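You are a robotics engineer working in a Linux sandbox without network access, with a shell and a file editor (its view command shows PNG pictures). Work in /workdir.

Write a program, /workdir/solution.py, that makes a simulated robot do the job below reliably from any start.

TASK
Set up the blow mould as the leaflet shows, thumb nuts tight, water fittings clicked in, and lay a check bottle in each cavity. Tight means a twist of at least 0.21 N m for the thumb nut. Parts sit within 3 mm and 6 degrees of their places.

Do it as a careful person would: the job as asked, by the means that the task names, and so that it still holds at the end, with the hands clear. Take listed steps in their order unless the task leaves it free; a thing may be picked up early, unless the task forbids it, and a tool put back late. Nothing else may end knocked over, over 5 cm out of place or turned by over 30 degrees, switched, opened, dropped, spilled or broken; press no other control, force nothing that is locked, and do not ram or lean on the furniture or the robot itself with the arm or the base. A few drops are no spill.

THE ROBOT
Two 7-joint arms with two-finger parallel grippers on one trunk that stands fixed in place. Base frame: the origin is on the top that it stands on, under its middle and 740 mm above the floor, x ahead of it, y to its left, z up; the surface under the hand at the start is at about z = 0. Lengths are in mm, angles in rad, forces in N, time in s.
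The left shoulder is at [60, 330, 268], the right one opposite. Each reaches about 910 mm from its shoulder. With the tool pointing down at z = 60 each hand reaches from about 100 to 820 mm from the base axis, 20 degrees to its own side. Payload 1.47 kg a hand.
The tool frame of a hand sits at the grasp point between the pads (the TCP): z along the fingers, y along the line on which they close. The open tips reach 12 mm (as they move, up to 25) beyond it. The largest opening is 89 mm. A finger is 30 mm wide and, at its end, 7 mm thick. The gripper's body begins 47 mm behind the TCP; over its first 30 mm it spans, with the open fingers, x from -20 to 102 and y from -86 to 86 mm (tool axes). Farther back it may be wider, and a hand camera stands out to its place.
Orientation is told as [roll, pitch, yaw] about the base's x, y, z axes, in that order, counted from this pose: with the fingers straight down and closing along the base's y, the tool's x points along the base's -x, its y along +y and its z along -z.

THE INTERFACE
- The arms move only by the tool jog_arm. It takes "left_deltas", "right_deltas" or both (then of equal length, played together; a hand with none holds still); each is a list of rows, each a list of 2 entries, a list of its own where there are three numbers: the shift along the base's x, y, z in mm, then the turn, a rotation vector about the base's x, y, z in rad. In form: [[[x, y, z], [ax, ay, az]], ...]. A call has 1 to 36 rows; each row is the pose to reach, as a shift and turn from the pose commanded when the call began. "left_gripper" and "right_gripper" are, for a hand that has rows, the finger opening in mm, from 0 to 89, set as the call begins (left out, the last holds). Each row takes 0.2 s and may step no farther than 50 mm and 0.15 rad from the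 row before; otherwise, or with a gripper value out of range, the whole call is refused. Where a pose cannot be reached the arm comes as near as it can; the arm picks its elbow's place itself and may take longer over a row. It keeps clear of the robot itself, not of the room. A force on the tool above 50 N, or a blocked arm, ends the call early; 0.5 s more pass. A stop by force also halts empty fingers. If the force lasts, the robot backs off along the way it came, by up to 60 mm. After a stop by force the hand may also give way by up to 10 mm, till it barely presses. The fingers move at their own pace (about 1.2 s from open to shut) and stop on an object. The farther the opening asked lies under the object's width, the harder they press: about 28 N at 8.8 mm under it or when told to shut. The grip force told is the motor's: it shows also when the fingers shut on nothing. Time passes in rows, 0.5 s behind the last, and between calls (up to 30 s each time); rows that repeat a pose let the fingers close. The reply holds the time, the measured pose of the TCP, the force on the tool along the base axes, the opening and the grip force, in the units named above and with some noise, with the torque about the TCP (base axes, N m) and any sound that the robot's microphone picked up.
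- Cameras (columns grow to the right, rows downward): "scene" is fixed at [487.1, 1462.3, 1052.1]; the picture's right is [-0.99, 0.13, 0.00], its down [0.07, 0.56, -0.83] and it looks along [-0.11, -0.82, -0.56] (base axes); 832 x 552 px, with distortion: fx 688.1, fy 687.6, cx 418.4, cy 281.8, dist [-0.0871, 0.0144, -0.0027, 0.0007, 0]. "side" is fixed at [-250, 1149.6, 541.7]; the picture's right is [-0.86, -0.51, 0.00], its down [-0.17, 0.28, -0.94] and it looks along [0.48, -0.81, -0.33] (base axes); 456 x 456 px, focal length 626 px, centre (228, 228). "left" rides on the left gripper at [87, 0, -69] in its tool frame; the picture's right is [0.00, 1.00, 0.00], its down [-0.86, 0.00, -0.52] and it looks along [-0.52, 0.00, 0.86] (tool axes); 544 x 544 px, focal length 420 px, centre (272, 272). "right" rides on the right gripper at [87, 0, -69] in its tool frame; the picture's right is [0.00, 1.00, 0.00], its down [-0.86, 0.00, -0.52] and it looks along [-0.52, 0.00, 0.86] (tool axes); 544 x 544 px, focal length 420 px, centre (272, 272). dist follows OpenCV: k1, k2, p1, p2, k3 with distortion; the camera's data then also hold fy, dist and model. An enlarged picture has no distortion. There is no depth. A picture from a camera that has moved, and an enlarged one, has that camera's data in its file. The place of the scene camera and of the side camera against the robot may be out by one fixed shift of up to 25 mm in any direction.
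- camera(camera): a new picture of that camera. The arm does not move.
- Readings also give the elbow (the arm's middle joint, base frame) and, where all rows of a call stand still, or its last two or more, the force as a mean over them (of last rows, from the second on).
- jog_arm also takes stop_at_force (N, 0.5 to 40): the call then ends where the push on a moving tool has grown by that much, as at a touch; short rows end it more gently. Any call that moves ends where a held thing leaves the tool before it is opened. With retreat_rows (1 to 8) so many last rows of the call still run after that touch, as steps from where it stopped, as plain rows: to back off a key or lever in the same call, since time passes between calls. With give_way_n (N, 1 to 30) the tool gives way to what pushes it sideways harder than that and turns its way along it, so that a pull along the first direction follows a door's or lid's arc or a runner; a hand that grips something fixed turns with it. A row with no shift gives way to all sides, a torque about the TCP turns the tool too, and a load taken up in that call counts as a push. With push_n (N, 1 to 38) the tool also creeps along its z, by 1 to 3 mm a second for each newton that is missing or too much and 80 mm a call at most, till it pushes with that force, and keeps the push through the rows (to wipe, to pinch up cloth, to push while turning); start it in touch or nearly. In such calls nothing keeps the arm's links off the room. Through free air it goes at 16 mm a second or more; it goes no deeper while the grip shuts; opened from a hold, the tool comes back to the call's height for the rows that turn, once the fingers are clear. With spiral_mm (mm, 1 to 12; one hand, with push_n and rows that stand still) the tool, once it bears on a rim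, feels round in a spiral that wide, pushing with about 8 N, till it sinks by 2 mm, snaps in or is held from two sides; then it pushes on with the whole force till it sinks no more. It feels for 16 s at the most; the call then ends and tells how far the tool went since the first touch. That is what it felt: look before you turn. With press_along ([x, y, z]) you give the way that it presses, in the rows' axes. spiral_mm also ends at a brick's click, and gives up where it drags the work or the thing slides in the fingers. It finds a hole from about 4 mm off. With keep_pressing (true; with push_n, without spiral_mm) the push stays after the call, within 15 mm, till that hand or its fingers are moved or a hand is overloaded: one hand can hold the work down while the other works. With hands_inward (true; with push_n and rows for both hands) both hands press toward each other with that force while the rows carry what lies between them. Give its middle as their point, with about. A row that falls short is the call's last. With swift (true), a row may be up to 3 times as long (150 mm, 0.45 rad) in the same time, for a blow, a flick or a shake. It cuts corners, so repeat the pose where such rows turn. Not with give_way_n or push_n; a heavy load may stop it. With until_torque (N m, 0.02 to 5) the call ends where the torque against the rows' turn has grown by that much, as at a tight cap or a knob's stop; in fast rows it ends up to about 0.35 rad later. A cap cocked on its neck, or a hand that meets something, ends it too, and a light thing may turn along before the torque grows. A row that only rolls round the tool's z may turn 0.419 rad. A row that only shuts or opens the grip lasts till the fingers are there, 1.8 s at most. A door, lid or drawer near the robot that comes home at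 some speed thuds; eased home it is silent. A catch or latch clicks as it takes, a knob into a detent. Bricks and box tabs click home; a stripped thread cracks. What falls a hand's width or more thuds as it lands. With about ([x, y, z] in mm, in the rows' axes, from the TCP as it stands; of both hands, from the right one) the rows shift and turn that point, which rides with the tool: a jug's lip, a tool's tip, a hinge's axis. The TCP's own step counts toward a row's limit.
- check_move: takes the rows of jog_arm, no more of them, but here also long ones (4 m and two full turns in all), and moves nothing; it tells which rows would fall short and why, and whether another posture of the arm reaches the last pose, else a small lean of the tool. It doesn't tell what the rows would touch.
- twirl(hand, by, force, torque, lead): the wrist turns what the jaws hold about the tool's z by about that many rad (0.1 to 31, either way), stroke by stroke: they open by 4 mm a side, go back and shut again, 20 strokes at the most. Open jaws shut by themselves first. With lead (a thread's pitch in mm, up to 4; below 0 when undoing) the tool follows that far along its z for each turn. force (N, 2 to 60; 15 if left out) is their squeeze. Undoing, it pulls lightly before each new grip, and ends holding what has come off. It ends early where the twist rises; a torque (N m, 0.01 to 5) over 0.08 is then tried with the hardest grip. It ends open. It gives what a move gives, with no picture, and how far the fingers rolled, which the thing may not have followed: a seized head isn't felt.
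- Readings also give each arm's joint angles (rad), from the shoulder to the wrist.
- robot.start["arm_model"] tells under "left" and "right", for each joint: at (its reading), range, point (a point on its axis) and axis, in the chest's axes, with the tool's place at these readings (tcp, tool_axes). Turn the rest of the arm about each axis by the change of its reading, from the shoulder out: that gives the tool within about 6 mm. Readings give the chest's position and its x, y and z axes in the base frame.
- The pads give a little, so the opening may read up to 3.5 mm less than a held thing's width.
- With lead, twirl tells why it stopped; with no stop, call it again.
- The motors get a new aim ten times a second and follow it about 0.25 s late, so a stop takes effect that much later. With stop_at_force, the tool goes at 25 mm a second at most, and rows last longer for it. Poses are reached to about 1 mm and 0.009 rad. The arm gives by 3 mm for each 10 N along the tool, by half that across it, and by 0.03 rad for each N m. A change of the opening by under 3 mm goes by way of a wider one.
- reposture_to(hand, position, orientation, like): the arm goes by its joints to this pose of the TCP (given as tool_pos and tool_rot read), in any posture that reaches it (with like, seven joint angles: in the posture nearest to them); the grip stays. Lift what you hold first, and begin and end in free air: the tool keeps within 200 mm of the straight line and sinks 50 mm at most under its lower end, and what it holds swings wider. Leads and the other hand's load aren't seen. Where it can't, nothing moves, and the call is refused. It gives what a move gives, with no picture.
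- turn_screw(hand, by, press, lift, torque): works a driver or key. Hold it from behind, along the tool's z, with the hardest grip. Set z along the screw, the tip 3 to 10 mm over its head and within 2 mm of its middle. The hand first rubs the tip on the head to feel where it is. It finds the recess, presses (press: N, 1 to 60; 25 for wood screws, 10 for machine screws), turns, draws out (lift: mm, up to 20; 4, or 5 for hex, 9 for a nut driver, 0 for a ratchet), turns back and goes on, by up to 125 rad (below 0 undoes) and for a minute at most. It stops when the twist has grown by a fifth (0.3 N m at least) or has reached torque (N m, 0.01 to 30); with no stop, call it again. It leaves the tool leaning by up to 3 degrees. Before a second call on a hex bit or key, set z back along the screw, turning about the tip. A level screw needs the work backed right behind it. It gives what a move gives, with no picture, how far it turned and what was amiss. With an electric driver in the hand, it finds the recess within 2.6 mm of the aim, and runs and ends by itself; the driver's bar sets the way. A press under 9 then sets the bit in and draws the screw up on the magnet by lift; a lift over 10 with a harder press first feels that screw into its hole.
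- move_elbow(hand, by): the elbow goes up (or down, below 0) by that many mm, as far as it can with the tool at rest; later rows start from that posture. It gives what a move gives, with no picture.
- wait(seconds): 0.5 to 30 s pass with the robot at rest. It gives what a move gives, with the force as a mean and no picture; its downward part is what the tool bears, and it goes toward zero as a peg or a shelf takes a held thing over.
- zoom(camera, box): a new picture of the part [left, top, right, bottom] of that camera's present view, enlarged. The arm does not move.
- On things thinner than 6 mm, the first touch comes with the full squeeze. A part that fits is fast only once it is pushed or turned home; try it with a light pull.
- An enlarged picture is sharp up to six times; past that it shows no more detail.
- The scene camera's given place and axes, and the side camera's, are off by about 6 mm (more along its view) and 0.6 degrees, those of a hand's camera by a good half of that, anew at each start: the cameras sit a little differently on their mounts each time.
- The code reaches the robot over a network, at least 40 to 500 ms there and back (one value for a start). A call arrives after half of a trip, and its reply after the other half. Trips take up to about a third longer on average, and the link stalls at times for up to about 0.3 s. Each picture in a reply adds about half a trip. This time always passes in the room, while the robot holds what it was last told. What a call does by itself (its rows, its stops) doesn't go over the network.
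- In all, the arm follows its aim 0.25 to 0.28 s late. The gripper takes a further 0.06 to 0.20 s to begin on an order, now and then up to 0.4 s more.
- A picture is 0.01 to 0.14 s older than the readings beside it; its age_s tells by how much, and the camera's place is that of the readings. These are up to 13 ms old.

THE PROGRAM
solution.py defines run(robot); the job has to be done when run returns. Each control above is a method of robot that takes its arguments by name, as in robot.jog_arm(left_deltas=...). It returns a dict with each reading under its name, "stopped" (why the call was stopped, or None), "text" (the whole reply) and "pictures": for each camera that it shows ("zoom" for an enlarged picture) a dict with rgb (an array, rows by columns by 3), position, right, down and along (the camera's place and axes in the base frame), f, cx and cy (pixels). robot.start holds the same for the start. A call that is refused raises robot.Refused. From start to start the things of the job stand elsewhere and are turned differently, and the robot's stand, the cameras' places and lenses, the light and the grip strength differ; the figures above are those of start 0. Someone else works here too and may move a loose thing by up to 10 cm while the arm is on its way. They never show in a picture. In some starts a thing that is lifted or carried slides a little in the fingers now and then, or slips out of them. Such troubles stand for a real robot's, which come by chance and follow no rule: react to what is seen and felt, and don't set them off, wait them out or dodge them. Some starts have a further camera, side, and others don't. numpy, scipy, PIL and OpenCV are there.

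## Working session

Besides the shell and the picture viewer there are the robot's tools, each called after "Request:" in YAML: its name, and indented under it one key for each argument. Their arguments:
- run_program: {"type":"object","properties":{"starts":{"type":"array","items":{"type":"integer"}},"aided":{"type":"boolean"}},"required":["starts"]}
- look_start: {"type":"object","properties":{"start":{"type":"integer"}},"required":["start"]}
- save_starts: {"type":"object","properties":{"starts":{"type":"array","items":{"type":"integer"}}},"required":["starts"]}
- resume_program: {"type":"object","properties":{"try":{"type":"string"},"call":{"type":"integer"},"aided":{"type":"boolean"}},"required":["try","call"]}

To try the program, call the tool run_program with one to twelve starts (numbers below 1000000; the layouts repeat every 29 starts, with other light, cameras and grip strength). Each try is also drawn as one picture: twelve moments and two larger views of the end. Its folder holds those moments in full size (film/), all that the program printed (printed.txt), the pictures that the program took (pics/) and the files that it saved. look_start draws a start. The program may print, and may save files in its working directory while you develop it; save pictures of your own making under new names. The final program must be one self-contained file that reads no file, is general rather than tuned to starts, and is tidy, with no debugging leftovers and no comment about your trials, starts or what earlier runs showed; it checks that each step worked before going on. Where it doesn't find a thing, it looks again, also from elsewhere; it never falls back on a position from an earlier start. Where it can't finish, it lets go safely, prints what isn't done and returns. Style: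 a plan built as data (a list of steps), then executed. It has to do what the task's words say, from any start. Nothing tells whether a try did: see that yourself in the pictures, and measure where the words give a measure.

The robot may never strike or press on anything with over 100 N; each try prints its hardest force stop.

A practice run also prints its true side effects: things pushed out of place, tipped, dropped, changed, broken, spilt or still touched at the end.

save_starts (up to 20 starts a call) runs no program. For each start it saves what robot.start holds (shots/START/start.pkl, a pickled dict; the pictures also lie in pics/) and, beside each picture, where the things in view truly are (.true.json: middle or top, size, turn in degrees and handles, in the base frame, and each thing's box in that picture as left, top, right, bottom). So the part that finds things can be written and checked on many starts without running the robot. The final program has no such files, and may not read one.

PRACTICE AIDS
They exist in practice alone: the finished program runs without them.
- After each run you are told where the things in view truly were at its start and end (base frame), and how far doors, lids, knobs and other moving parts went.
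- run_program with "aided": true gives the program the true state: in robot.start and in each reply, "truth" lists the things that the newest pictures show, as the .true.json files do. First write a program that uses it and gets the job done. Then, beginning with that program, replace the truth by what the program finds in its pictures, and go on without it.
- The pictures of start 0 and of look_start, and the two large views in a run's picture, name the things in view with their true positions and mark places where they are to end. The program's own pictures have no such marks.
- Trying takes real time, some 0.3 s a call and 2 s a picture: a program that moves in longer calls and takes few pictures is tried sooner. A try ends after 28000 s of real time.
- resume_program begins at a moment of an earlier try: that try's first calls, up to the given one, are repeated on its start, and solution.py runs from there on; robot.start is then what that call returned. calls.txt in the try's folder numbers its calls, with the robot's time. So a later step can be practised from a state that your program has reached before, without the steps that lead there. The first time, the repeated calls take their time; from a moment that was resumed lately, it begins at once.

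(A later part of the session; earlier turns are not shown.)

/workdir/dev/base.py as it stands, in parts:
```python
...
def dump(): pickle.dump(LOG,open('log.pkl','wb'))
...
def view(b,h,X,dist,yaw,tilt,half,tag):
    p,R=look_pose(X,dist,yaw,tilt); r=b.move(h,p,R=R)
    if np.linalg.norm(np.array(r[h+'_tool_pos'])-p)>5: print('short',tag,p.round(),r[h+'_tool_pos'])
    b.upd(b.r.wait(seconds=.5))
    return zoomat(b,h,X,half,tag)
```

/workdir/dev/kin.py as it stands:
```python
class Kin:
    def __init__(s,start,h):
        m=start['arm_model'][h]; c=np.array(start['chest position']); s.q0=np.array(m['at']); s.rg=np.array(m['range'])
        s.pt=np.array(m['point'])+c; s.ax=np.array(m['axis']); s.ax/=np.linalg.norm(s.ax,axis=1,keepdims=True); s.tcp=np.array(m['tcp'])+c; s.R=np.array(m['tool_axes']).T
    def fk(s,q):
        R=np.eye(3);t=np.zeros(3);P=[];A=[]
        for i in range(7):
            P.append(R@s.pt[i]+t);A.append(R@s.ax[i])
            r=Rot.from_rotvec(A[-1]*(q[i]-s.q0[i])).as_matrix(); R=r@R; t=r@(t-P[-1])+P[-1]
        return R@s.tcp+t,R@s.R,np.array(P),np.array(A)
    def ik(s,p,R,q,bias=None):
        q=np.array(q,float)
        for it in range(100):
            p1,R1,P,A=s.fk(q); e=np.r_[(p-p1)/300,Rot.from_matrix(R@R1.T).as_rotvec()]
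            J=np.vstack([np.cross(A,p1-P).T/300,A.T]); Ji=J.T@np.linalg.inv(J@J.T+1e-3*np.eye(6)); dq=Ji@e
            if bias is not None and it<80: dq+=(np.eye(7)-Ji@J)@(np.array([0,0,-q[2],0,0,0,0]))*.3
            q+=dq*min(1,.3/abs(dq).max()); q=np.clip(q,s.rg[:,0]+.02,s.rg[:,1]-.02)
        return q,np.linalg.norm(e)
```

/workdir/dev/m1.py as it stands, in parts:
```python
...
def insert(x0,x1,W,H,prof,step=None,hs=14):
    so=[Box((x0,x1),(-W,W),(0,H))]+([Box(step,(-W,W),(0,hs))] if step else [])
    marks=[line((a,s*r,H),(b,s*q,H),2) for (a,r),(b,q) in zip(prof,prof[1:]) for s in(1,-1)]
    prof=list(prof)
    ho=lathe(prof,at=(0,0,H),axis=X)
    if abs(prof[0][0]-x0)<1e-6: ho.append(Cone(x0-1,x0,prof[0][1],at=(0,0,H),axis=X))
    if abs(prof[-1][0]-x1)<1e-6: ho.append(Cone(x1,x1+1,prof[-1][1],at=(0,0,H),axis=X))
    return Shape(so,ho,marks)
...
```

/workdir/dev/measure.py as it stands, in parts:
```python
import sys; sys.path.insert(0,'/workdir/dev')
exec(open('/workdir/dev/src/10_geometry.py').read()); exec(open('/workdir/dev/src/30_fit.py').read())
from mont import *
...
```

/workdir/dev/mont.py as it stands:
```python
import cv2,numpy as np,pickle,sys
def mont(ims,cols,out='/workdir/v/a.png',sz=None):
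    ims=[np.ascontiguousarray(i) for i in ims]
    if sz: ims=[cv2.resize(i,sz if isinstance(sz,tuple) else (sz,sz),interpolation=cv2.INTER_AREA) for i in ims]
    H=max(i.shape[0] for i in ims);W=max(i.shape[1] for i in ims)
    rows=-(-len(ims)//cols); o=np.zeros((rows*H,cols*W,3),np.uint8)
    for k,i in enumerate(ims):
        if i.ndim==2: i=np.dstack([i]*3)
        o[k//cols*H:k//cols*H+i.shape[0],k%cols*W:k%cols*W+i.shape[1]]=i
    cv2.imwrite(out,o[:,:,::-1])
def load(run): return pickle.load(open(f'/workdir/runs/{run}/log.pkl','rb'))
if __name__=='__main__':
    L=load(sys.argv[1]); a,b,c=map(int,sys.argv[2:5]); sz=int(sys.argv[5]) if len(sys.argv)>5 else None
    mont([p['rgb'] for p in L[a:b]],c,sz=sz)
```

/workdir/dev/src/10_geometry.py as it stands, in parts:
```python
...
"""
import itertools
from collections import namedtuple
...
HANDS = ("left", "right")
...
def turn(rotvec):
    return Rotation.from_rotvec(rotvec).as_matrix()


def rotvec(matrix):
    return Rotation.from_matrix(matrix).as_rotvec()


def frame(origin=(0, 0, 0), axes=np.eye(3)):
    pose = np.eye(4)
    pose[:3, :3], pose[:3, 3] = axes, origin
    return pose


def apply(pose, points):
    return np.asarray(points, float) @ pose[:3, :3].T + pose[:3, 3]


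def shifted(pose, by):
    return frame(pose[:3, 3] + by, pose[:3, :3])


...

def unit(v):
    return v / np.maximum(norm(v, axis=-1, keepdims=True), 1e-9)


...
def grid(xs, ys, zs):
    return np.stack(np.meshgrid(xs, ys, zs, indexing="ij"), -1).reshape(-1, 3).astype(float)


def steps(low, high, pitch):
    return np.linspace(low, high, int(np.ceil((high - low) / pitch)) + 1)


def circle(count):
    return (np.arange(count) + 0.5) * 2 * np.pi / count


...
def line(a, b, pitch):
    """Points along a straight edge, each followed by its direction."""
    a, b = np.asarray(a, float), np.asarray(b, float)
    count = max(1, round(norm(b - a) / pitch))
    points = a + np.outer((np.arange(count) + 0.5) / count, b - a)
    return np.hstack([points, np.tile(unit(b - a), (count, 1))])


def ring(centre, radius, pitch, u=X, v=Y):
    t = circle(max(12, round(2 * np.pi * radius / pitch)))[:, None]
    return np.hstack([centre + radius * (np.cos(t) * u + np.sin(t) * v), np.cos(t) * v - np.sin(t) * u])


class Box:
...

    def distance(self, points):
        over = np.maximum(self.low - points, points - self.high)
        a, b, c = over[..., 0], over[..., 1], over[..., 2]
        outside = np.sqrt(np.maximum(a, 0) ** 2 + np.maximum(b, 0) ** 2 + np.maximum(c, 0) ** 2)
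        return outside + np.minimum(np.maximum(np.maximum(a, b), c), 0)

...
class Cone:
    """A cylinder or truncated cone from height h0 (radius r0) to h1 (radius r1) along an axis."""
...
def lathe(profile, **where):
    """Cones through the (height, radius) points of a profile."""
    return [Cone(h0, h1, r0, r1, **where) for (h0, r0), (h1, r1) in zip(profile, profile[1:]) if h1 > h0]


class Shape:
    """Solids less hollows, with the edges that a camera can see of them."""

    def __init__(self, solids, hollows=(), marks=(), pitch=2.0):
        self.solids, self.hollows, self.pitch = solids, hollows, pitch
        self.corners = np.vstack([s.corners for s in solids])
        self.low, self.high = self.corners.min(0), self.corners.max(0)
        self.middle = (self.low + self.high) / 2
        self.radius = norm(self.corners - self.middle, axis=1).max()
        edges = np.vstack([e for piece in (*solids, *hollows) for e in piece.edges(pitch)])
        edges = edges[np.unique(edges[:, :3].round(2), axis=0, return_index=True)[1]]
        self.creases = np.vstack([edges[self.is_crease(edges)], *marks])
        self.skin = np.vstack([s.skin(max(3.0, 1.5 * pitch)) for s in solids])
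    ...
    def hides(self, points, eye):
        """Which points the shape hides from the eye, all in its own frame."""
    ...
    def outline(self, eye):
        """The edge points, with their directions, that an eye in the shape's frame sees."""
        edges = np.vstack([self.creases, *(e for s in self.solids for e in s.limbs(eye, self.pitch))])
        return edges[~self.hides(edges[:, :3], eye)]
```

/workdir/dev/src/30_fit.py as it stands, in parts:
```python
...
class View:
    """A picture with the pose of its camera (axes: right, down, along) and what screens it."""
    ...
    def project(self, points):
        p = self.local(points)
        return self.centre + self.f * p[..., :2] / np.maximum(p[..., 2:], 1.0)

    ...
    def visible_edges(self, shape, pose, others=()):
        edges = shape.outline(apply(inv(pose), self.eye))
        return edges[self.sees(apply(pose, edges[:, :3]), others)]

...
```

View /workdir/v/a.png

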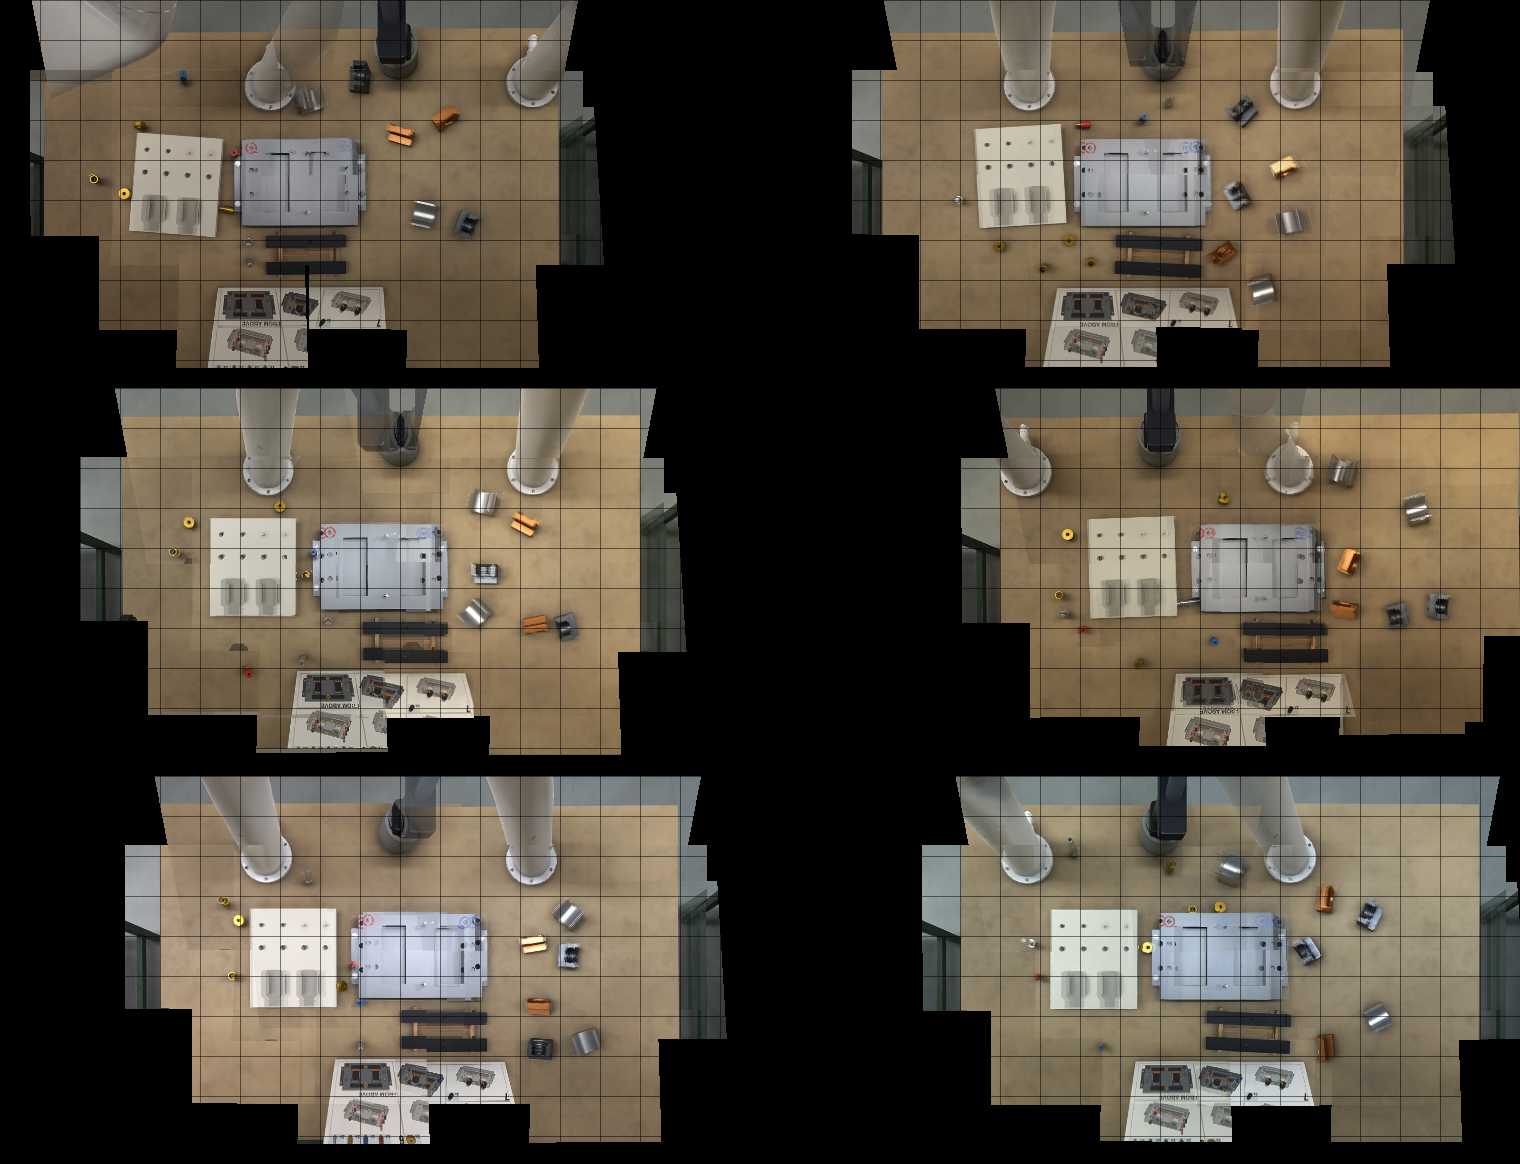

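```bash
cd /workdir
python - <<'E'
s=open('dev/src/10_geometry.py').read()
s=s.replace('''class Shape:
    """Solids less hollows, with the edges that a camera can see of them."""

    def __init__(self, solids, hollows=(), marks=(), pitch=2.0):
        self.solids, self.hollows, self.pitch = solids, hollows, pitch''','''class Shape:
    """Solids less hollows, with the edges that a camera can see of them."""

    def __init__(self, solids, hollows=(), marks=(), pitch=2.0, clear=False):
        self.solids, self.hollows, self.pitch, self.clear = solids, hollows, pitch, clear''')
s=s.replace('''    def distance(self, points):
        d = np.minimum.reduce([s.distance(points) for s in self.solids])
        for hollow''','''    def bulk_distance(self, points):
        return np.minimum.reduce([s.distance(points) for s in self.solids])

    def distance(self, points):
        d = self.bulk_distance(points)
        for hollow''')
s=s.replace('''        return edges[~self.hides(edges[:, :3], eye)]
''','''        if self.clear:
            edges = edges[~self.hides(edges[:, :3], 2 * edges[:, :3] - eye)]
        return edges[~self.hides(edges[:, :3], eye)]
''')
s=s.replace('''def apply(pose, points):
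    return np.asarray(points, float) @ pose[:3, :3].T + pose[:3, 3]
''','''def apply(pose, points):
    """Points moved by a pose, or by each of a stack of poses."""
    moved = np.asarray(points, float) @ np.swapaxes(pose[..., :3, :3], -1, -2)
    return moved + (pose[:3, 3] if pose.ndim == 2 else pose[..., None, :3, 3])
''')
s=s.replace('''    return frame(pose[:3, 3] + by, pose[:3, :3])
''','''    pose = pose.copy()
    pose[..., :3, 3] += by
    return pose
''')
open('dev/src/10_geometry.py','w').write(s)
E
cat > dev/src/20_things.py <<'E'
# ---------------------------------------------------------------- the things of the job

SIDES = (1, -1)
MOULD_TOP, POCKET_FLOOR, POCKET_END, POCKET_Y = 40.0, 24.6, 68.1, 67.9
STUD_X, STUD_TOP, PORT_X, GUIDE_X, HOLE_Y = 68.1, 58.2, -80.0, 28.0, 128.0
INSERT_HEIGHT, INSERT_WIDTH, STEP_HEIGHT = 38.0, 55.9, 15.5

# A way to take hold: the jaws' closing axis, the width, and points that lie midway between the faces.
Hold = namedtuple("Hold", "axis width patch")


@dataclass(eq=False)
class Kind:
    name: str
    shape: Shape
    colour: str = "grey"
    count: int = 1
    holds: tuple = ()
    likes: tuple = (np.eye(4),)     # the turns that leave it looking the same
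    rests: tuple = ()               # its directions that point up where it lies stably, the usual one first
    is_round: bool = False


@dataclass(eq=False)
class Thing:
    kind: Kind
    pose: np.ndarray
    views: tuple = ()
    placed: bool = False

    @property
    def shape(self):
        return self.kind.shape

    @property
    def middle(self):
        return apply(self.pose, self.shape.middle)


def bore(low, high, radius, **where):
    """A hole with a rim at each end."""
    return [Cone(low, high, radius, **where), Cone(low - 0.3, high + 0.3, radius, **where)]


def insert_kind(name, colour, block, step, cavity, flat_ends):
    sides, length = (-INSERT_WIDTH / 2, INSERT_WIDTH / 2), 2 * max(map(abs, block))
    solids = [Box(block, sides, (0, INSERT_HEIGHT))] + [Box(step, sides, (0, STEP_HEIGHT))] * bool(step)
    where = dict(at=Z * INSERT_HEIGHT, axis=X)
    mouths = [Cone(x - 0.3, x + 0.3, r, **where) for x, r in cavity if x in block]
    lips = [line((a, s * r, INSERT_HEIGHT), (b, s * q, INSERT_HEIGHT), 2)
            for (a, r), (b, q) in zip(cavity, cavity[1:]) for s in SIDES]
    holds = (Hold(Y, INSERT_WIDTH, grid(steps(*block, 2), [0], steps(0, INSERT_HEIGHT, 2))),
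             Hold(X, length, grid([0], steps(*sides, 2), steps(0, STEP_HEIGHT - 1, 2))))
    likes = (np.eye(4),) if step else (np.eye(4), frame(axes=turn(Z * np.pi)))
    return Kind(name, Shape(solids, lathe(cavity, **where) + mouths, lips), colour, 2, holds, likes,
                (Z, *(-end for end in flat_ends)))


def round_kind(name, colour, count, profile, hollows, gripped, width, rests, **looks):
    patch = grid([0], [0], steps(*gripped, 1))
    holds = tuple(Hold(turn(Z * t) @ Y, width, patch) for t in np.arange(12) * np.pi / 12)
    likes = tuple(frame(axes=turn(Z * t)) for t in np.arange(24) * np.pi / 12)
    return Kind(name, Shape(lathe(profile), hollows, **{"pitch": 1.0, **looks}), colour, count, holds, likes,
                rests, True)


def fitting_kind(colour):
    profile = [(0, 3.8), (0.8, 4.6), (12, 4.6), (12, 8.9), (17, 8.9), (17, 8.4), (36, 8.4)]
    return round_kind(f"{colour} water fitting", colour, 1, profile, bore(20, 36, 2.9), (18, 36), 16.8, (Z, X))


def mould_shape():
    solids = [Box((-100, 100), (-150, 150), (0, MOULD_TOP)), Box((-70, 70), (-170, 170), (0, 8))]
    hollows, marks = [], []
    for s in SIDES:
        solids += lathe([(MOULD_TOP, 3.8), (STUD_TOP - 1.7, 3.8), (STUD_TOP, 2.9)], at=(s * STUD_X, 0, 0))
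        solids += [Cone(8, 12.5, 7.3, at=(x, s * 161, 0)) for x in (-50, 50)]
        across = (s * POCKET_Y - 28.5, s * POCKET_Y + 28.5)
        hollows += [Box((-POCKET_END, POCKET_END), across, (POCKET_FLOOR, z)) for z in (MOULD_TOP, MOULD_TOP + 1)]
        for x, radius in ((GUIDE_X, 6.1), (-GUIDE_X, 6.1), (PORT_X, 5.1)):
            hollows += bore(25, MOULD_TOP, radius, at=(x, s * HOLE_Y, 0))
        marks += [ring(np.array([PORT_X, s * HOLE_Y, MOULD_TOP]), radius, 2) for radius in (9.5, 13.8)]
    return Shape(solids, hollows, marks, pitch=3.0)


def tray_shape():
    solids = [Box((-120, 120), (-105, 105), (0, 18))]
    solids += [Box((40, 84), (y - 2.6, y + 2.6), (18, 24.5)) for y in (-59, -21, 21, 59)]
    solids += [Cone(18, 26, 2.7, at=(-80, y, 0)) for y in (26, 78)]
    holes = [(-24.5, y, 6.2) for y in (-78, -26, 26, 78)] + [(-80, y, 5.2) for y in (-78, -26)]
    return Shape(solids, [c for x, y, r in holes for c in bore(6, 18, r, at=(x, y, 0))], pitch=3.0)


BASE = insert_kind("base insert", "orange", (-2.86, 18.85), (-18.85, -2.86),
                   [(10.7, 0), (10.7, 19.5), (15.3, 24), (18.85, 24)], [X])
NECK = insert_kind("neck insert", "grey", (-23.35, 7.4), (7.4, 23.35),
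                   [(-23.35, 24.3), (-14.9, 17), (4.25, 17), (4.25, 10.9), (7.4, 10.9)], [-X])
BODY = insert_kind("body insert", "grey", (-24.9, 24.9), None, [(-24.9, 23.9), (24.9, 23.9)], [X, -X])
BAR = Kind("clamp bar", Shape([Box((-15, 15), (-105, 105), (-4, 4))], bore(-4, 4, 4.9), pitch=3.0), "grey", 2,
           (Hold(X, 30.0, grid([0], steps(-16, 16, 2), steps(-4, 4, 1))),),
           tuple(frame(axes=turn(axis * np.pi)) for axis in (0 * Z, X, Y, Z)), (Z, -Z))
NUT = round_kind("thumb nut", "brass", 2, [(0, 8), (4, 8), (4, 13.7), (14, 13.7)], bore(0, 14, 4.4),
                 (4, 14), 27.4, (Z, X))
PIN = round_kind("guide pin", "grey", 2, [(0, 4.8), (0.8, 5.6), (12, 5.6), (12, 9.9), (16, 9.9), (16, 7), (51.5, 7),
                                          (55, 4.9)], [], (17, 51), 14.0, (Z, X))
BUSH = round_kind("guide bush", "brass", 2, [(0, 4.8), (0.8, 5.6), (12, 5.6), (12, 9.9), (35, 9.9)],
                  bore(15, 35, 7.3), (12, 35), 20.0, (Z, X))
BLUE, RED = fitting_kind("blue"), fitting_kind("red")
BOTTLE = round_kind("check bottle", "clear", 2, [(0, 19), (4.6, 23.2), (58.9, 23.2), (65.5, 16.6), (84.5, 16.6)], [],
                    (15, 55), 46.7, (X,), pitch=2.0, clear=True)
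SMALL_KINDS = (BASE, NECK, BODY, NUT, PIN, BUSH, BLUE, RED, BOTTLE)

MOULD = Kind("mould", mould_shape())
TRAY = Kind("tray", tray_shape())
BAR_REST = Kind("bar rest", Shape([Box((-55, 55), (s * 65, s * 75), (0, 12)) for s in SIDES]
                                  + [Box((-5.5, 5.5), (-65, 65), (0, 5))], pitch=3.0))
LEAFLET = Kind("leaflet", Shape([Box((0, 3), (-210, 210), (0, 300))], pitch=8.0))
LEAFLET_LEAN = turn(Y * np.radians(30))
ARM_COLUMN = Kind("arm column", Shape([Cone(0, 9, 63), Cone(9, 268, 46), Box((-112, -40), (-26, 26), (12, 56))],
                                      pitch=8.0))
POLE = Kind("camera pole", Shape([Cone(0, 55, 44), Cone(55, 90, 36), Box((-130, 66), (-32, 32), (85, 110)),
                                  Box((-75, 20), (-20, 20), (110, 350)), Box((-170, -25), (-20, 20), (350, 900))],
                                 pitch=8.0))
E
cat > dev/src/40_arm.py <<'E'
# ---------------------------------------------------------------- the arms' build

HAND_DOWN = np.diag([-1.0, 1.0, -1.0])
CAMERA = frame((87, 0, -69), np.array([[0, 1, 0], [-0.8551, 0, -0.5185], [-0.5185, 0, 0.8551]]).T)
PAD_HALF_WIDTH, PAD_LENGTH, WIDEST = 15.5, 38.0, 89.0
SWIVELS = np.array([0, 0.5, -0.5, 1.0, -1.0, 1.5, -1.5])

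# The links of the right arm with all joints at zero: joint, radius, and a path from the base's axis.
LINKS = ((1, 50, [(0, 0, 268), (0, 95, 268), (0, 85, 330), (0, 0, 430)]),
         (2, 47, [(0, 0, 460), (52, 0, 561)]),
         (3, 45, [(52, -75, 561), (-25, 0, 680)]),
         (4, 41, [(-25, 0, 720), (-25, -55, 830), (-25, -55, 903)]),
         (5, 40, [(-25, 0, 903), (-101, 0, 895), (-101, 0, 985)]))


def tip(gap):
    """How far the finger tips reach beyond the TCP."""
    return np.sqrt(55 ** 2 - (gap / 2 - 9) ** 2) - 30


@functools.cache
def finger_shape(gap):
    y, z = gap / 2, tip(gap)
    return Shape([box for s in SIDES for box in (
        Box((-PAD_HALF_WIDTH, PAD_HALF_WIDTH), (s * y, s * (y + 7)), (z - 40, z)),
        Box((-8, 8), (s * y, s * (y + 12.5)), (z - 40, z - 8)),
        Box((-13, 13), (s * (y + 1), s * (y + 17)), (z - 54, z - 38)),
        Box((-13, 13), (s * (y + 17), s * (y + 30)), (z - 75, z - 48)),
        Box((-13, 13), (s * (y + 30), s * (y + 43)), (z - 85, z - 60)))], pitch=3.0)


PALM = Shape([Box((-20, 32), (-52, 52), (-100, -46)), Box((-35, 38), (-52, 52), (-155, -100)),
              Box((76, 112), (-13, 13), (-98, -65)), Box((38, 90), (-10, 10), (-128, -92)),
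              Box((-56, -32), (-15, 15), (-118, -82))], pitch=8.0)
PALM_BALLS = np.array([(5, -25, -75, 31), (5, 25, -75, 31), (0, -20, -125, 39), (0, 20, -125, 39),
                       (94, 0, -82, 23), (60, 0, -108, 15), (-42, 0, -100, 20), (0, 0, -15, 22)], float)


class Arm:
    """Kinematics for stacks of joint angles."""

    def __init__(self, start, hand):
        model = start["arm_model"][hand]
        chest = np.array(start["chest position"])
        self.limits, self.points, self.axes = np.array(model["range"]), model["point"] + chest, unit(model["axis"])
        self.tool = frame(model["tcp"] + chest, turn(rotvec(np.transpose(model["tool_axes"]))))
        links, self.tool = self.links(-np.array(model["at"]))
        self.points, self.axes = self.joints(links)
        self.base = self.points[0] * (1, 1, 0)
        self.mirror = np.where(np.arange(7) % 2, 1, np.sign(self.axes[0, 2]))
        balls = [(joint, radius, a + t * (np.subtract(b, a))) for joint, radius, path in LINKS
                 for a, b in zip(path, path[1:]) for t in steps(0, 1, 45 / norm(np.subtract(b, a)))]
        self.ball_joints = np.array([b[0] for b in balls] + [6] * len(PALM_BALLS))
        self.ball_radii = np.array([b[1] for b in balls] + list(PALM_BALLS[:, 3]))
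        self.ball_points = np.vstack([self.base + np.array([b[2] for b in balls]) * (1, self.mirror[0], 1),
                                      apply(self.tool, PALM_BALLS[:, :3])])
        apart = self.ball_joints - self.ball_joints[:, None]
        self.ball_pairs = np.nonzero((apart >= 3) | ((apart == 2) & (self.ball_joints[:, None] == 4)))

    def links(self, q):
        """How each link is moved from where it is with all joints at zero, and the tool's pose."""
        moves = np.zeros((*q.shape, 4, 4))
        spins = turn((q[..., None] * self.axes).reshape(-1, 3)).reshape(*q.shape, 3, 3)
        moves[..., :3, :3], moves[..., 3, 3] = spins, 1
        moves[..., :3, 3] = self.points - (spins @ self.points[..., None])[..., 0]
        for i in range(1, 7):
            moves[..., i, :, :] = moves[..., i - 1, :, :] @ moves[..., i, :, :]
        return moves, moves[..., 6, :, :] @ self.tool

    def joints(self, links):
        spins = links[..., :3, :3]
        return (spins @ self.points[..., None])[..., 0] + links[..., :3, 3], (spins @ self.axes[..., None])[..., 0]

    def pose(self, q):
        return self.links(q)[1]

    def balls(self, q):
        """The centres of the balls that stand for the arm and the hand."""
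        links = self.links(q)[0][..., self.ball_joints, :, :]
        return (links[..., :3, :3] @ self.ball_points[..., None])[..., 0] + links[..., :3, 3]

    def own_clearance(self, balls):
        a, b = self.ball_pairs
        return (norm(balls[..., a, :] - balls[..., b, :], axis=-1) - self.ball_radii[a] - self.ball_radii[b]).min(-1)

    def solve(self, poses, q):
        """Joint angles for the poses, found from q with its third angle kept, and which of them are usable."""
        q, free = q.copy(), [0, 1, 3, 4, 5, 6]
        active = np.arange(len(q))
        for _ in range(30):
            links, tools = self.links(q[active])
            miss = np.hstack([(poses[active, :3, 3] - tools[:, :3, 3]) / 300,
                              rotvec(poses[active, :3, :3] @ tools[:, :3, :3].transpose(0, 2, 1))])
            points, axes = self.joints(links)
            rows = np.concatenate([np.cross(axes, tools[:, None, :3, 3] - points) / 300, axes], -1)[:, free]
            step = np.linalg.solve(rows @ rows.transpose(0, 2, 1) + 1e-3 * np.eye(6), rows @ miss[..., None])[..., 0]
            q[active[:, None], free] += step / np.maximum(1, abs(step).max(1, keepdims=True) / 0.5)
            active = active[norm(miss, axis=1) > 2e-3]
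            if not len(active):
                break
        q[:, [0, 4, 6]] = (q[:, [0, 4, 6]] + np.pi) % (2 * np.pi) - np.pi
        usable = ((q > self.limits[:, 0] + 0.06) & (q < self.limits[:, 1] - 0.06)).all(1) & (q[:, 3] > 0.6)
        usable[active] = False
        return q, usable

    def seeds(self, poses, swivel):
        """Joint angles from which to solve: elbow up, the arm turned toward the wrist."""
        wrist = poses[:, :3, 3] - 247 * poses[:, :3, 2] - self.base
        azimuth = np.arctan2(wrist[:, 1], wrist[:, 0])
        q = np.tile([0, -0.1, swivel, 1.9, 0, 1.3, 0], (len(poses), 1))
        q[:, 0] = azimuth - swivel
        left = rotvec(self.pose(q * self.mirror)[:, :3, :3].transpose(0, 2, 1) @ poses[:, :3, :3])
        q[:, 6] = left[:, 2]
        return q * self.mirror
E
sed -i 's/^import itertools/import functools\nimport itertools/' dev/src/10_geometry.py
sed -i 's/^def unit(v):/def unit(v):\n    v = np.asarray(v, float)/' dev/src/10_geometry.py
cat > dev/build.py <<'E'
import glob,sys
def source(): return '\n\n'.join(open(f).read().rstrip('\n')+'\n' for f in sorted(glob.glob('/workdir/dev/src/*.py')))
if __name__=='__main__':
    s=source()
    if len(sys.argv)>1: s+="\nexec(open('/workdir/dev/%s').read())\n"%sys.argv[1]
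    open('/workdir/solution.py','w').write(s); print(len(s.split('\n')),'lines')
E
cat > dev/lib.py <<'E'
import sys,time,pickle,glob; sys.path.insert(0,'/workdir/dev')
for _f in sorted(glob.glob('/workdir/dev/src/*.py')): exec(compile(open(_f).read(),_f,'exec'))
from mont import mont,load
np.set_printoptions(precision=2,suppress=True,linewidth=200)
CORR0={'left':frame([-.64,-3.15,7.04],turn(np.array([1.24,.68,6.39])*1e-3)),'right':frame([-.79,1.54,0],turn(np.array([-.16,.39,-.19])*1e-3))}
def bright(view,s=1): return cv2.resize((255*(view.rgb/255.)**.7).astype(np.uint8),None,fx=s,fy=s)
def draw(view,shape,pose,im=None,col=(0,255,0),others=(),s=1):
    if im is None: im=bright(view,s)
    e=view.visible_edges(shape,pose,others)
    for u in view.project(apply(pose,e[:,:3])): cv2.circle(im,tuple(((u+.5)*s-.5).round().astype(int).tolist()),1,col,-1)
    return im
def startpkl(s): return pickle.load(open(f'/workdir/shots/{s}/start.pkl','rb'))
E
cat > dev/t_arm.py <<'E'
import time; t=time.time()
exec(open('/workdir/dev/lib.py').read()); print('load',time.time()-t)
d=startpkl(0); ims=[]
def circ(im,p,s,C,R):
    for c,r in zip(C,R):
        dd=c-p['position']; z=dd@p['along']; x=np.array([dd@p['right'],dd@p['down']])/z
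        if z<50: continue
        if 'dist' in p: r2=x@x; x=x*(1+p['dist'][0]*r2+p['dist'][1]*r2*r2)
        u=(np.array([p['cx'],p['cy']])+p['f']*x)*s; cv2.circle(im,(int(u[0]),int(u[1])),int(r*p['f']/z*s),(255,0,0),1)
for cam,s in(('side',1.6),('scene',1.6)):
    p=d['pictures'][cam]; im=cv2.resize(p['rgb'],None,fx=s,fy=s)
    for h in HANDS:
        a=Arm(d,h); q=np.array(d[h+'_joint angles']); B=a.balls(q)+[5,-20,13]; circ(im,p,s,B,a.ball_radii); print(a.pose(q)[:3,3],d[h+'_tool_pos'],a.own_clearance(a.balls(q)),len(B))
    ims.append(im[:730,400:1130] if cam=='scene' else im)
L=load('012_start0')
for p in L:
    if p['tag']=='all':
        a=Arm(d,'left'); T=frame(*p['other']); q,ok=a.solve(T[None],a.seeds(T[None],0)); print(q,ok)
        v=View(p); im=draw(v,PALM,T,s=1.34); draw(v,finger_shape(0),T,im,s=1.34); circ(im,p,1.34,a.balls(q[0]),a.ball_radii); ims.append(im)
mont(ims,2)
a=Arm(d,'right')
P=np.array([frame((x,y,60),turn(Y*t)@turn(Z*w)@HAND_DOWN) for x in range(150,600,100) for y in range(-700,200,100) for w in range(6) for t in(-.9,0,.9)])
for sw in SWIVELS[:4]:
    t=time.time(); q,ok=a.solve(P,a.seeds(P,sw)); print(len(P),ok.reshape(-1,3).mean(0),time.time()-t)
E
python dev/t_arm.py
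```

```text
Traceback (most recent call last):
  File "/workdir/dev/t_arm.py", line 2, in <module>
    exec(open('/workdir/dev/lib.py').read()); print('load',time.time()-t)
    ~~~~^^^^^^^^^^^^^^^^^^^^^^^^^^^^^^^^^^^^
  File "<string>", line 2, in <module>
  File "/workdir/dev/src/20_things.py", line 98, in <module>
    BODY = insert_kind("body insert", "grey", (-24.9, 24.9), None, [(-24.9, 23.9), (24.9, 23.9)], [X, -X])
  File "/workdir/dev/src/20_things.py", line 47, in insert_kind
    solids = [Box(block, sides, (0, INSERT_HEIGHT))] + [Box(step, sides, (0, STEP_HEIGHT))] * bool(step)
                                                        ~~~^^^^^^^^^^^^^^^^^^^^^^^^^^^^^^^
  File "/workdir/dev/src/10_geometry.py", line 109, in __init__
    self.low, self.high = np.sort([xs, ys, zs]).T.astype(float)
                          ~~~~~~~^^^^^^^^^^^^^^
ValueError: setting an array element with a sequence. The requested array has an inhomogeneous shape after 1 dimensions. The detected shape was (3,) + inhomogeneous part.
```

View /workdir/v/a.png

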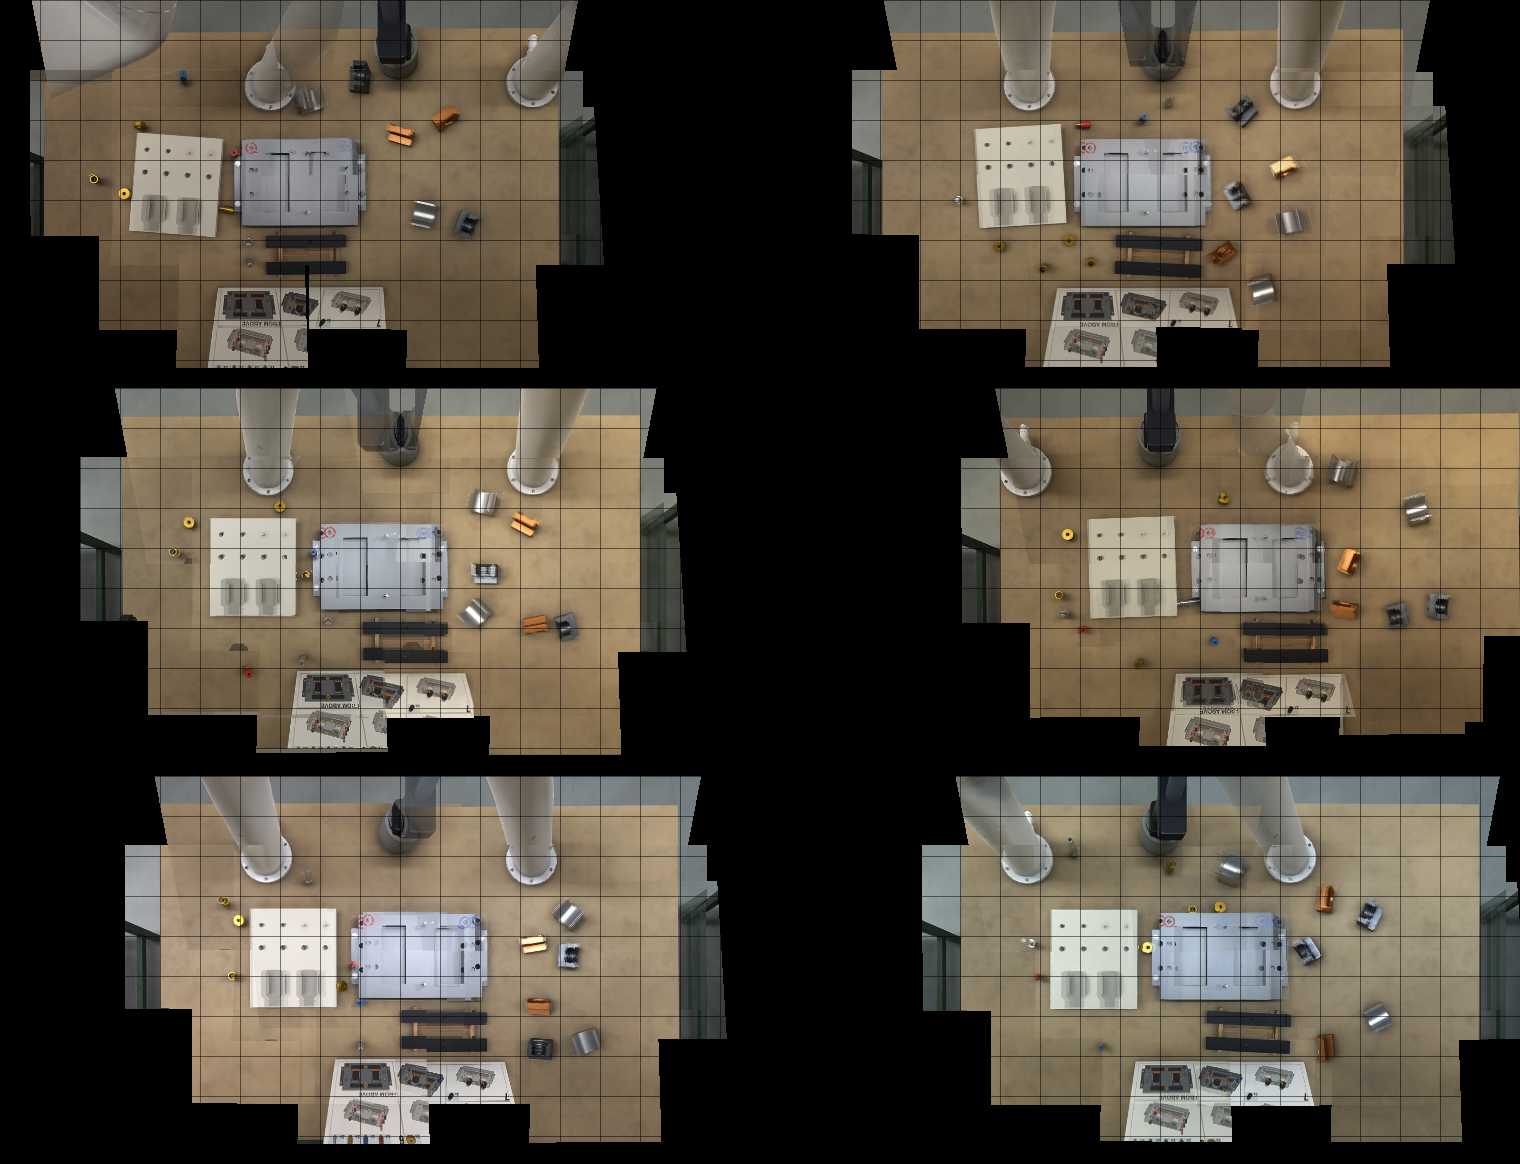

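```bash
cd /workdir; python - <<'E'
s=open('dev/src/20_things.py').read()
s=s.replace("    solids = [Box(block, sides, (0, INSERT_HEIGHT))] + [Box(step, sides, (0, STEP_HEIGHT))] * bool(step)\n","    solids = [Box(xs, sides, (0, height)) for xs, height in ((block, INSERT_HEIGHT), (step, STEP_HEIGHT)) if xs]\n")
open('dev/src/20_things.py','w').write(s)
E
python dev/t_arm.py
```

```text
load 0.4366328716278076
[351.33 173.48 333.23] [351.1, 173.2, 332.7] 63.07455301506943 41
[ 423.84 -187.2   304.13] [423.7, -186.8, 304.1] 63.160469210198016 41
[351.33 173.48 333.23] [351.1, 173.2, 332.7] 63.07455301506943 41
[ 423.84 -187.2   304.13] [423.7, -186.8, 304.1] 63.160469210198016 41
[[ 0.59 -0.2  -0.    2.24  0.    1.09 -2.55]] [ True]
[[ 0.59 -0.19 -0.    2.24  0.    1.09 -0.98]] [ True]
810 [0.8  0.83 0.79] 0.023669004440307617
810 [0.79 0.82 0.79] 0.023957252502441406
810 [0.76 0.83 0.79] 0.023791074752807617
810 [0.77 0.84 0.76] 0.02487349510192871
```

View /workdir/v/a.png

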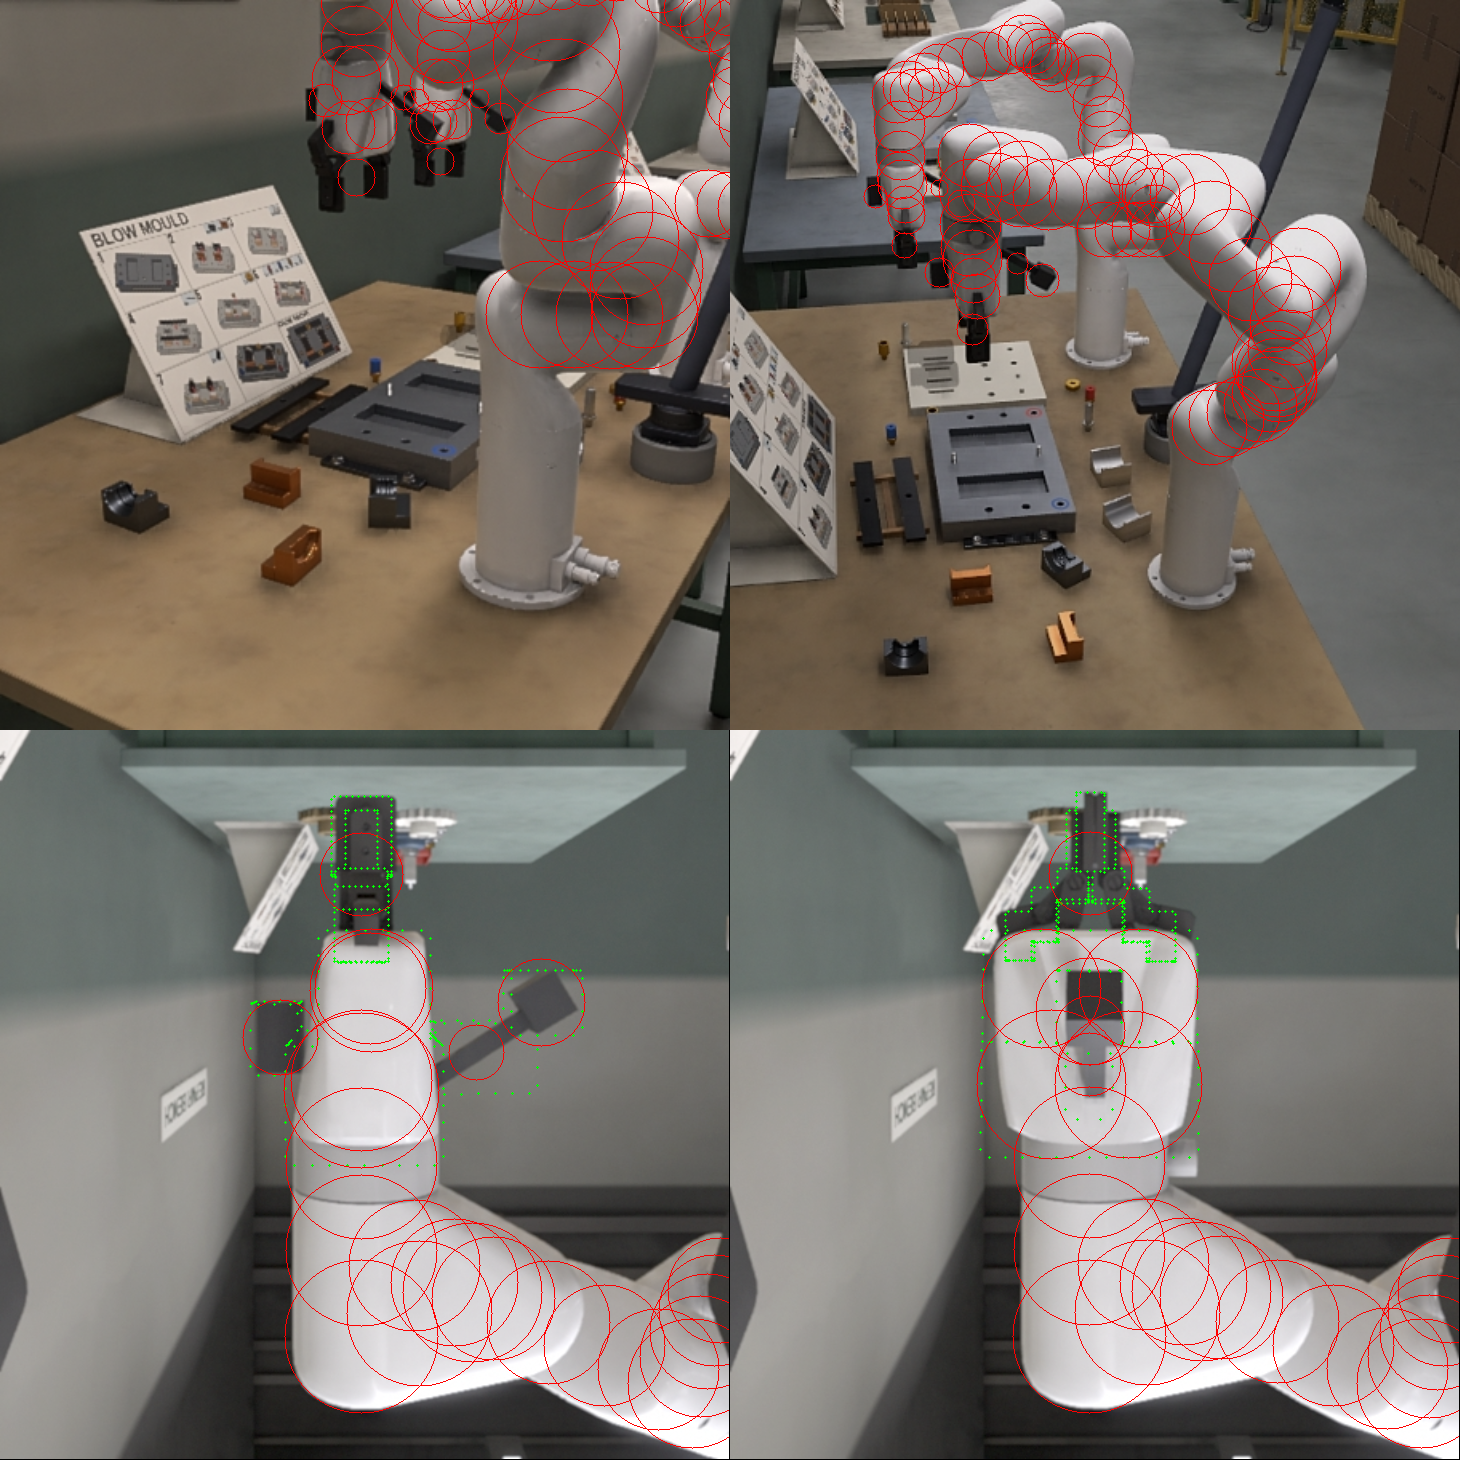

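```bash
cd /workdir; python - <<'E'
s=open('dev/src/40_arm.py').read()
s=s.replace('''        Box((-13, 13), (s * (y + 17), s * (y + 30)), (z - 75, z - 48)),
        Box((-13, 13), (s * (y + 30), s * (y + 43)), (z - 85, z - 60)))], pitch=3.0)''','''        Box((-13, 13), (s * (y + 17), s * (y + 30)), (z - 75, z - 48)),
        Box((-13, 13), (s * (y + 30), s * max(y + 43, 52)), (z - 85, z - 58)))], pitch=3.0)''')
open('dev/src/40_arm.py','w').write(s)
E
cat > dev/x_self.py <<'E'
import pickle
def rpy(T): return Rotation.from_matrix(T[:3,:3]@HAND_DOWN).as_euler('xyz').tolist()
def run(robot):
    rng=np.random.default_rng(int(abs(robot.start['left_tool_pos'][0])*10)); out=[]
    robot.reposture_to(hand='left',position=[160,700,400],orientation=[0,0,2.0])
    a=Arm(robot.start,'right'); n=0
    while n<45:
        tg=[a.base,a.base,a.base,a.base,np.zeros(3),np.array([60,330.,0])][rng.integers(6)]
        az=rng.uniform(-1.5,.8) if tg[1]<-100 else rng.uniform(-.9,0); out_=np.array([np.cos(az),np.sin(az),0])
        tilt=rng.choice([0,0,.4,.8,1.1]); side=turn(Z*rng.uniform(-1,1))@out_
        T=frame(tg+out_*290+Z*rng.uniform(105,130),turn(np.cross(Z,side)*tilt)@turn(Z*rng.uniform(0,6.28))@HAND_DOWN)
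        if apply(T,PALM.skin)[:,2].min()<85: continue
        sw=rng.choice([0,0,.7,-.7,1.3,-1.3]); q,ok=a.solve(T[None],a.seeds(T[None],sw))
        if not ok[0] or a.own_clearance(a.balls(q[0]))<15: continue
        try: r=robot.reposture_to(hand='right',position=T[:3,3].tolist(),orientation=rpy(T),like=q[0].tolist())
        except robot.Refused as e: print('refused',e,a.own_clearance(a.balls(q[0]))); n+=.3; continue
        q0=r['right_joint angles']; n+=1
        rows=[[(-out_*20*(i+1)).tolist(),[0,0,0]] for i in range(12)]
        c=robot.check_move(right_deltas=rows)['text']
        r=robot.jog_arm(right_deltas=rows,right_gripper=30)
        out.append(dict(T=T,tg=tg,tilt=tilt,q=q[0],q0=q0,q1=r['right_joint angles'],p=r['right_tool_pos'],c=c,text=r['text'],stopped=r['stopped']))
        back=T[:3,3]-r['right_tool_pos']
        robot.jog_arm(right_deltas=[[(back*(i+1)/6).tolist(),[0,0,0]] for i in range(6)])
    pickle.dump((robot.start['arm_model'],robot.start['chest position'],out),open('log.pkl','wb'))
E
python dev/build.py x_self.py
```

```text
595 lines
```

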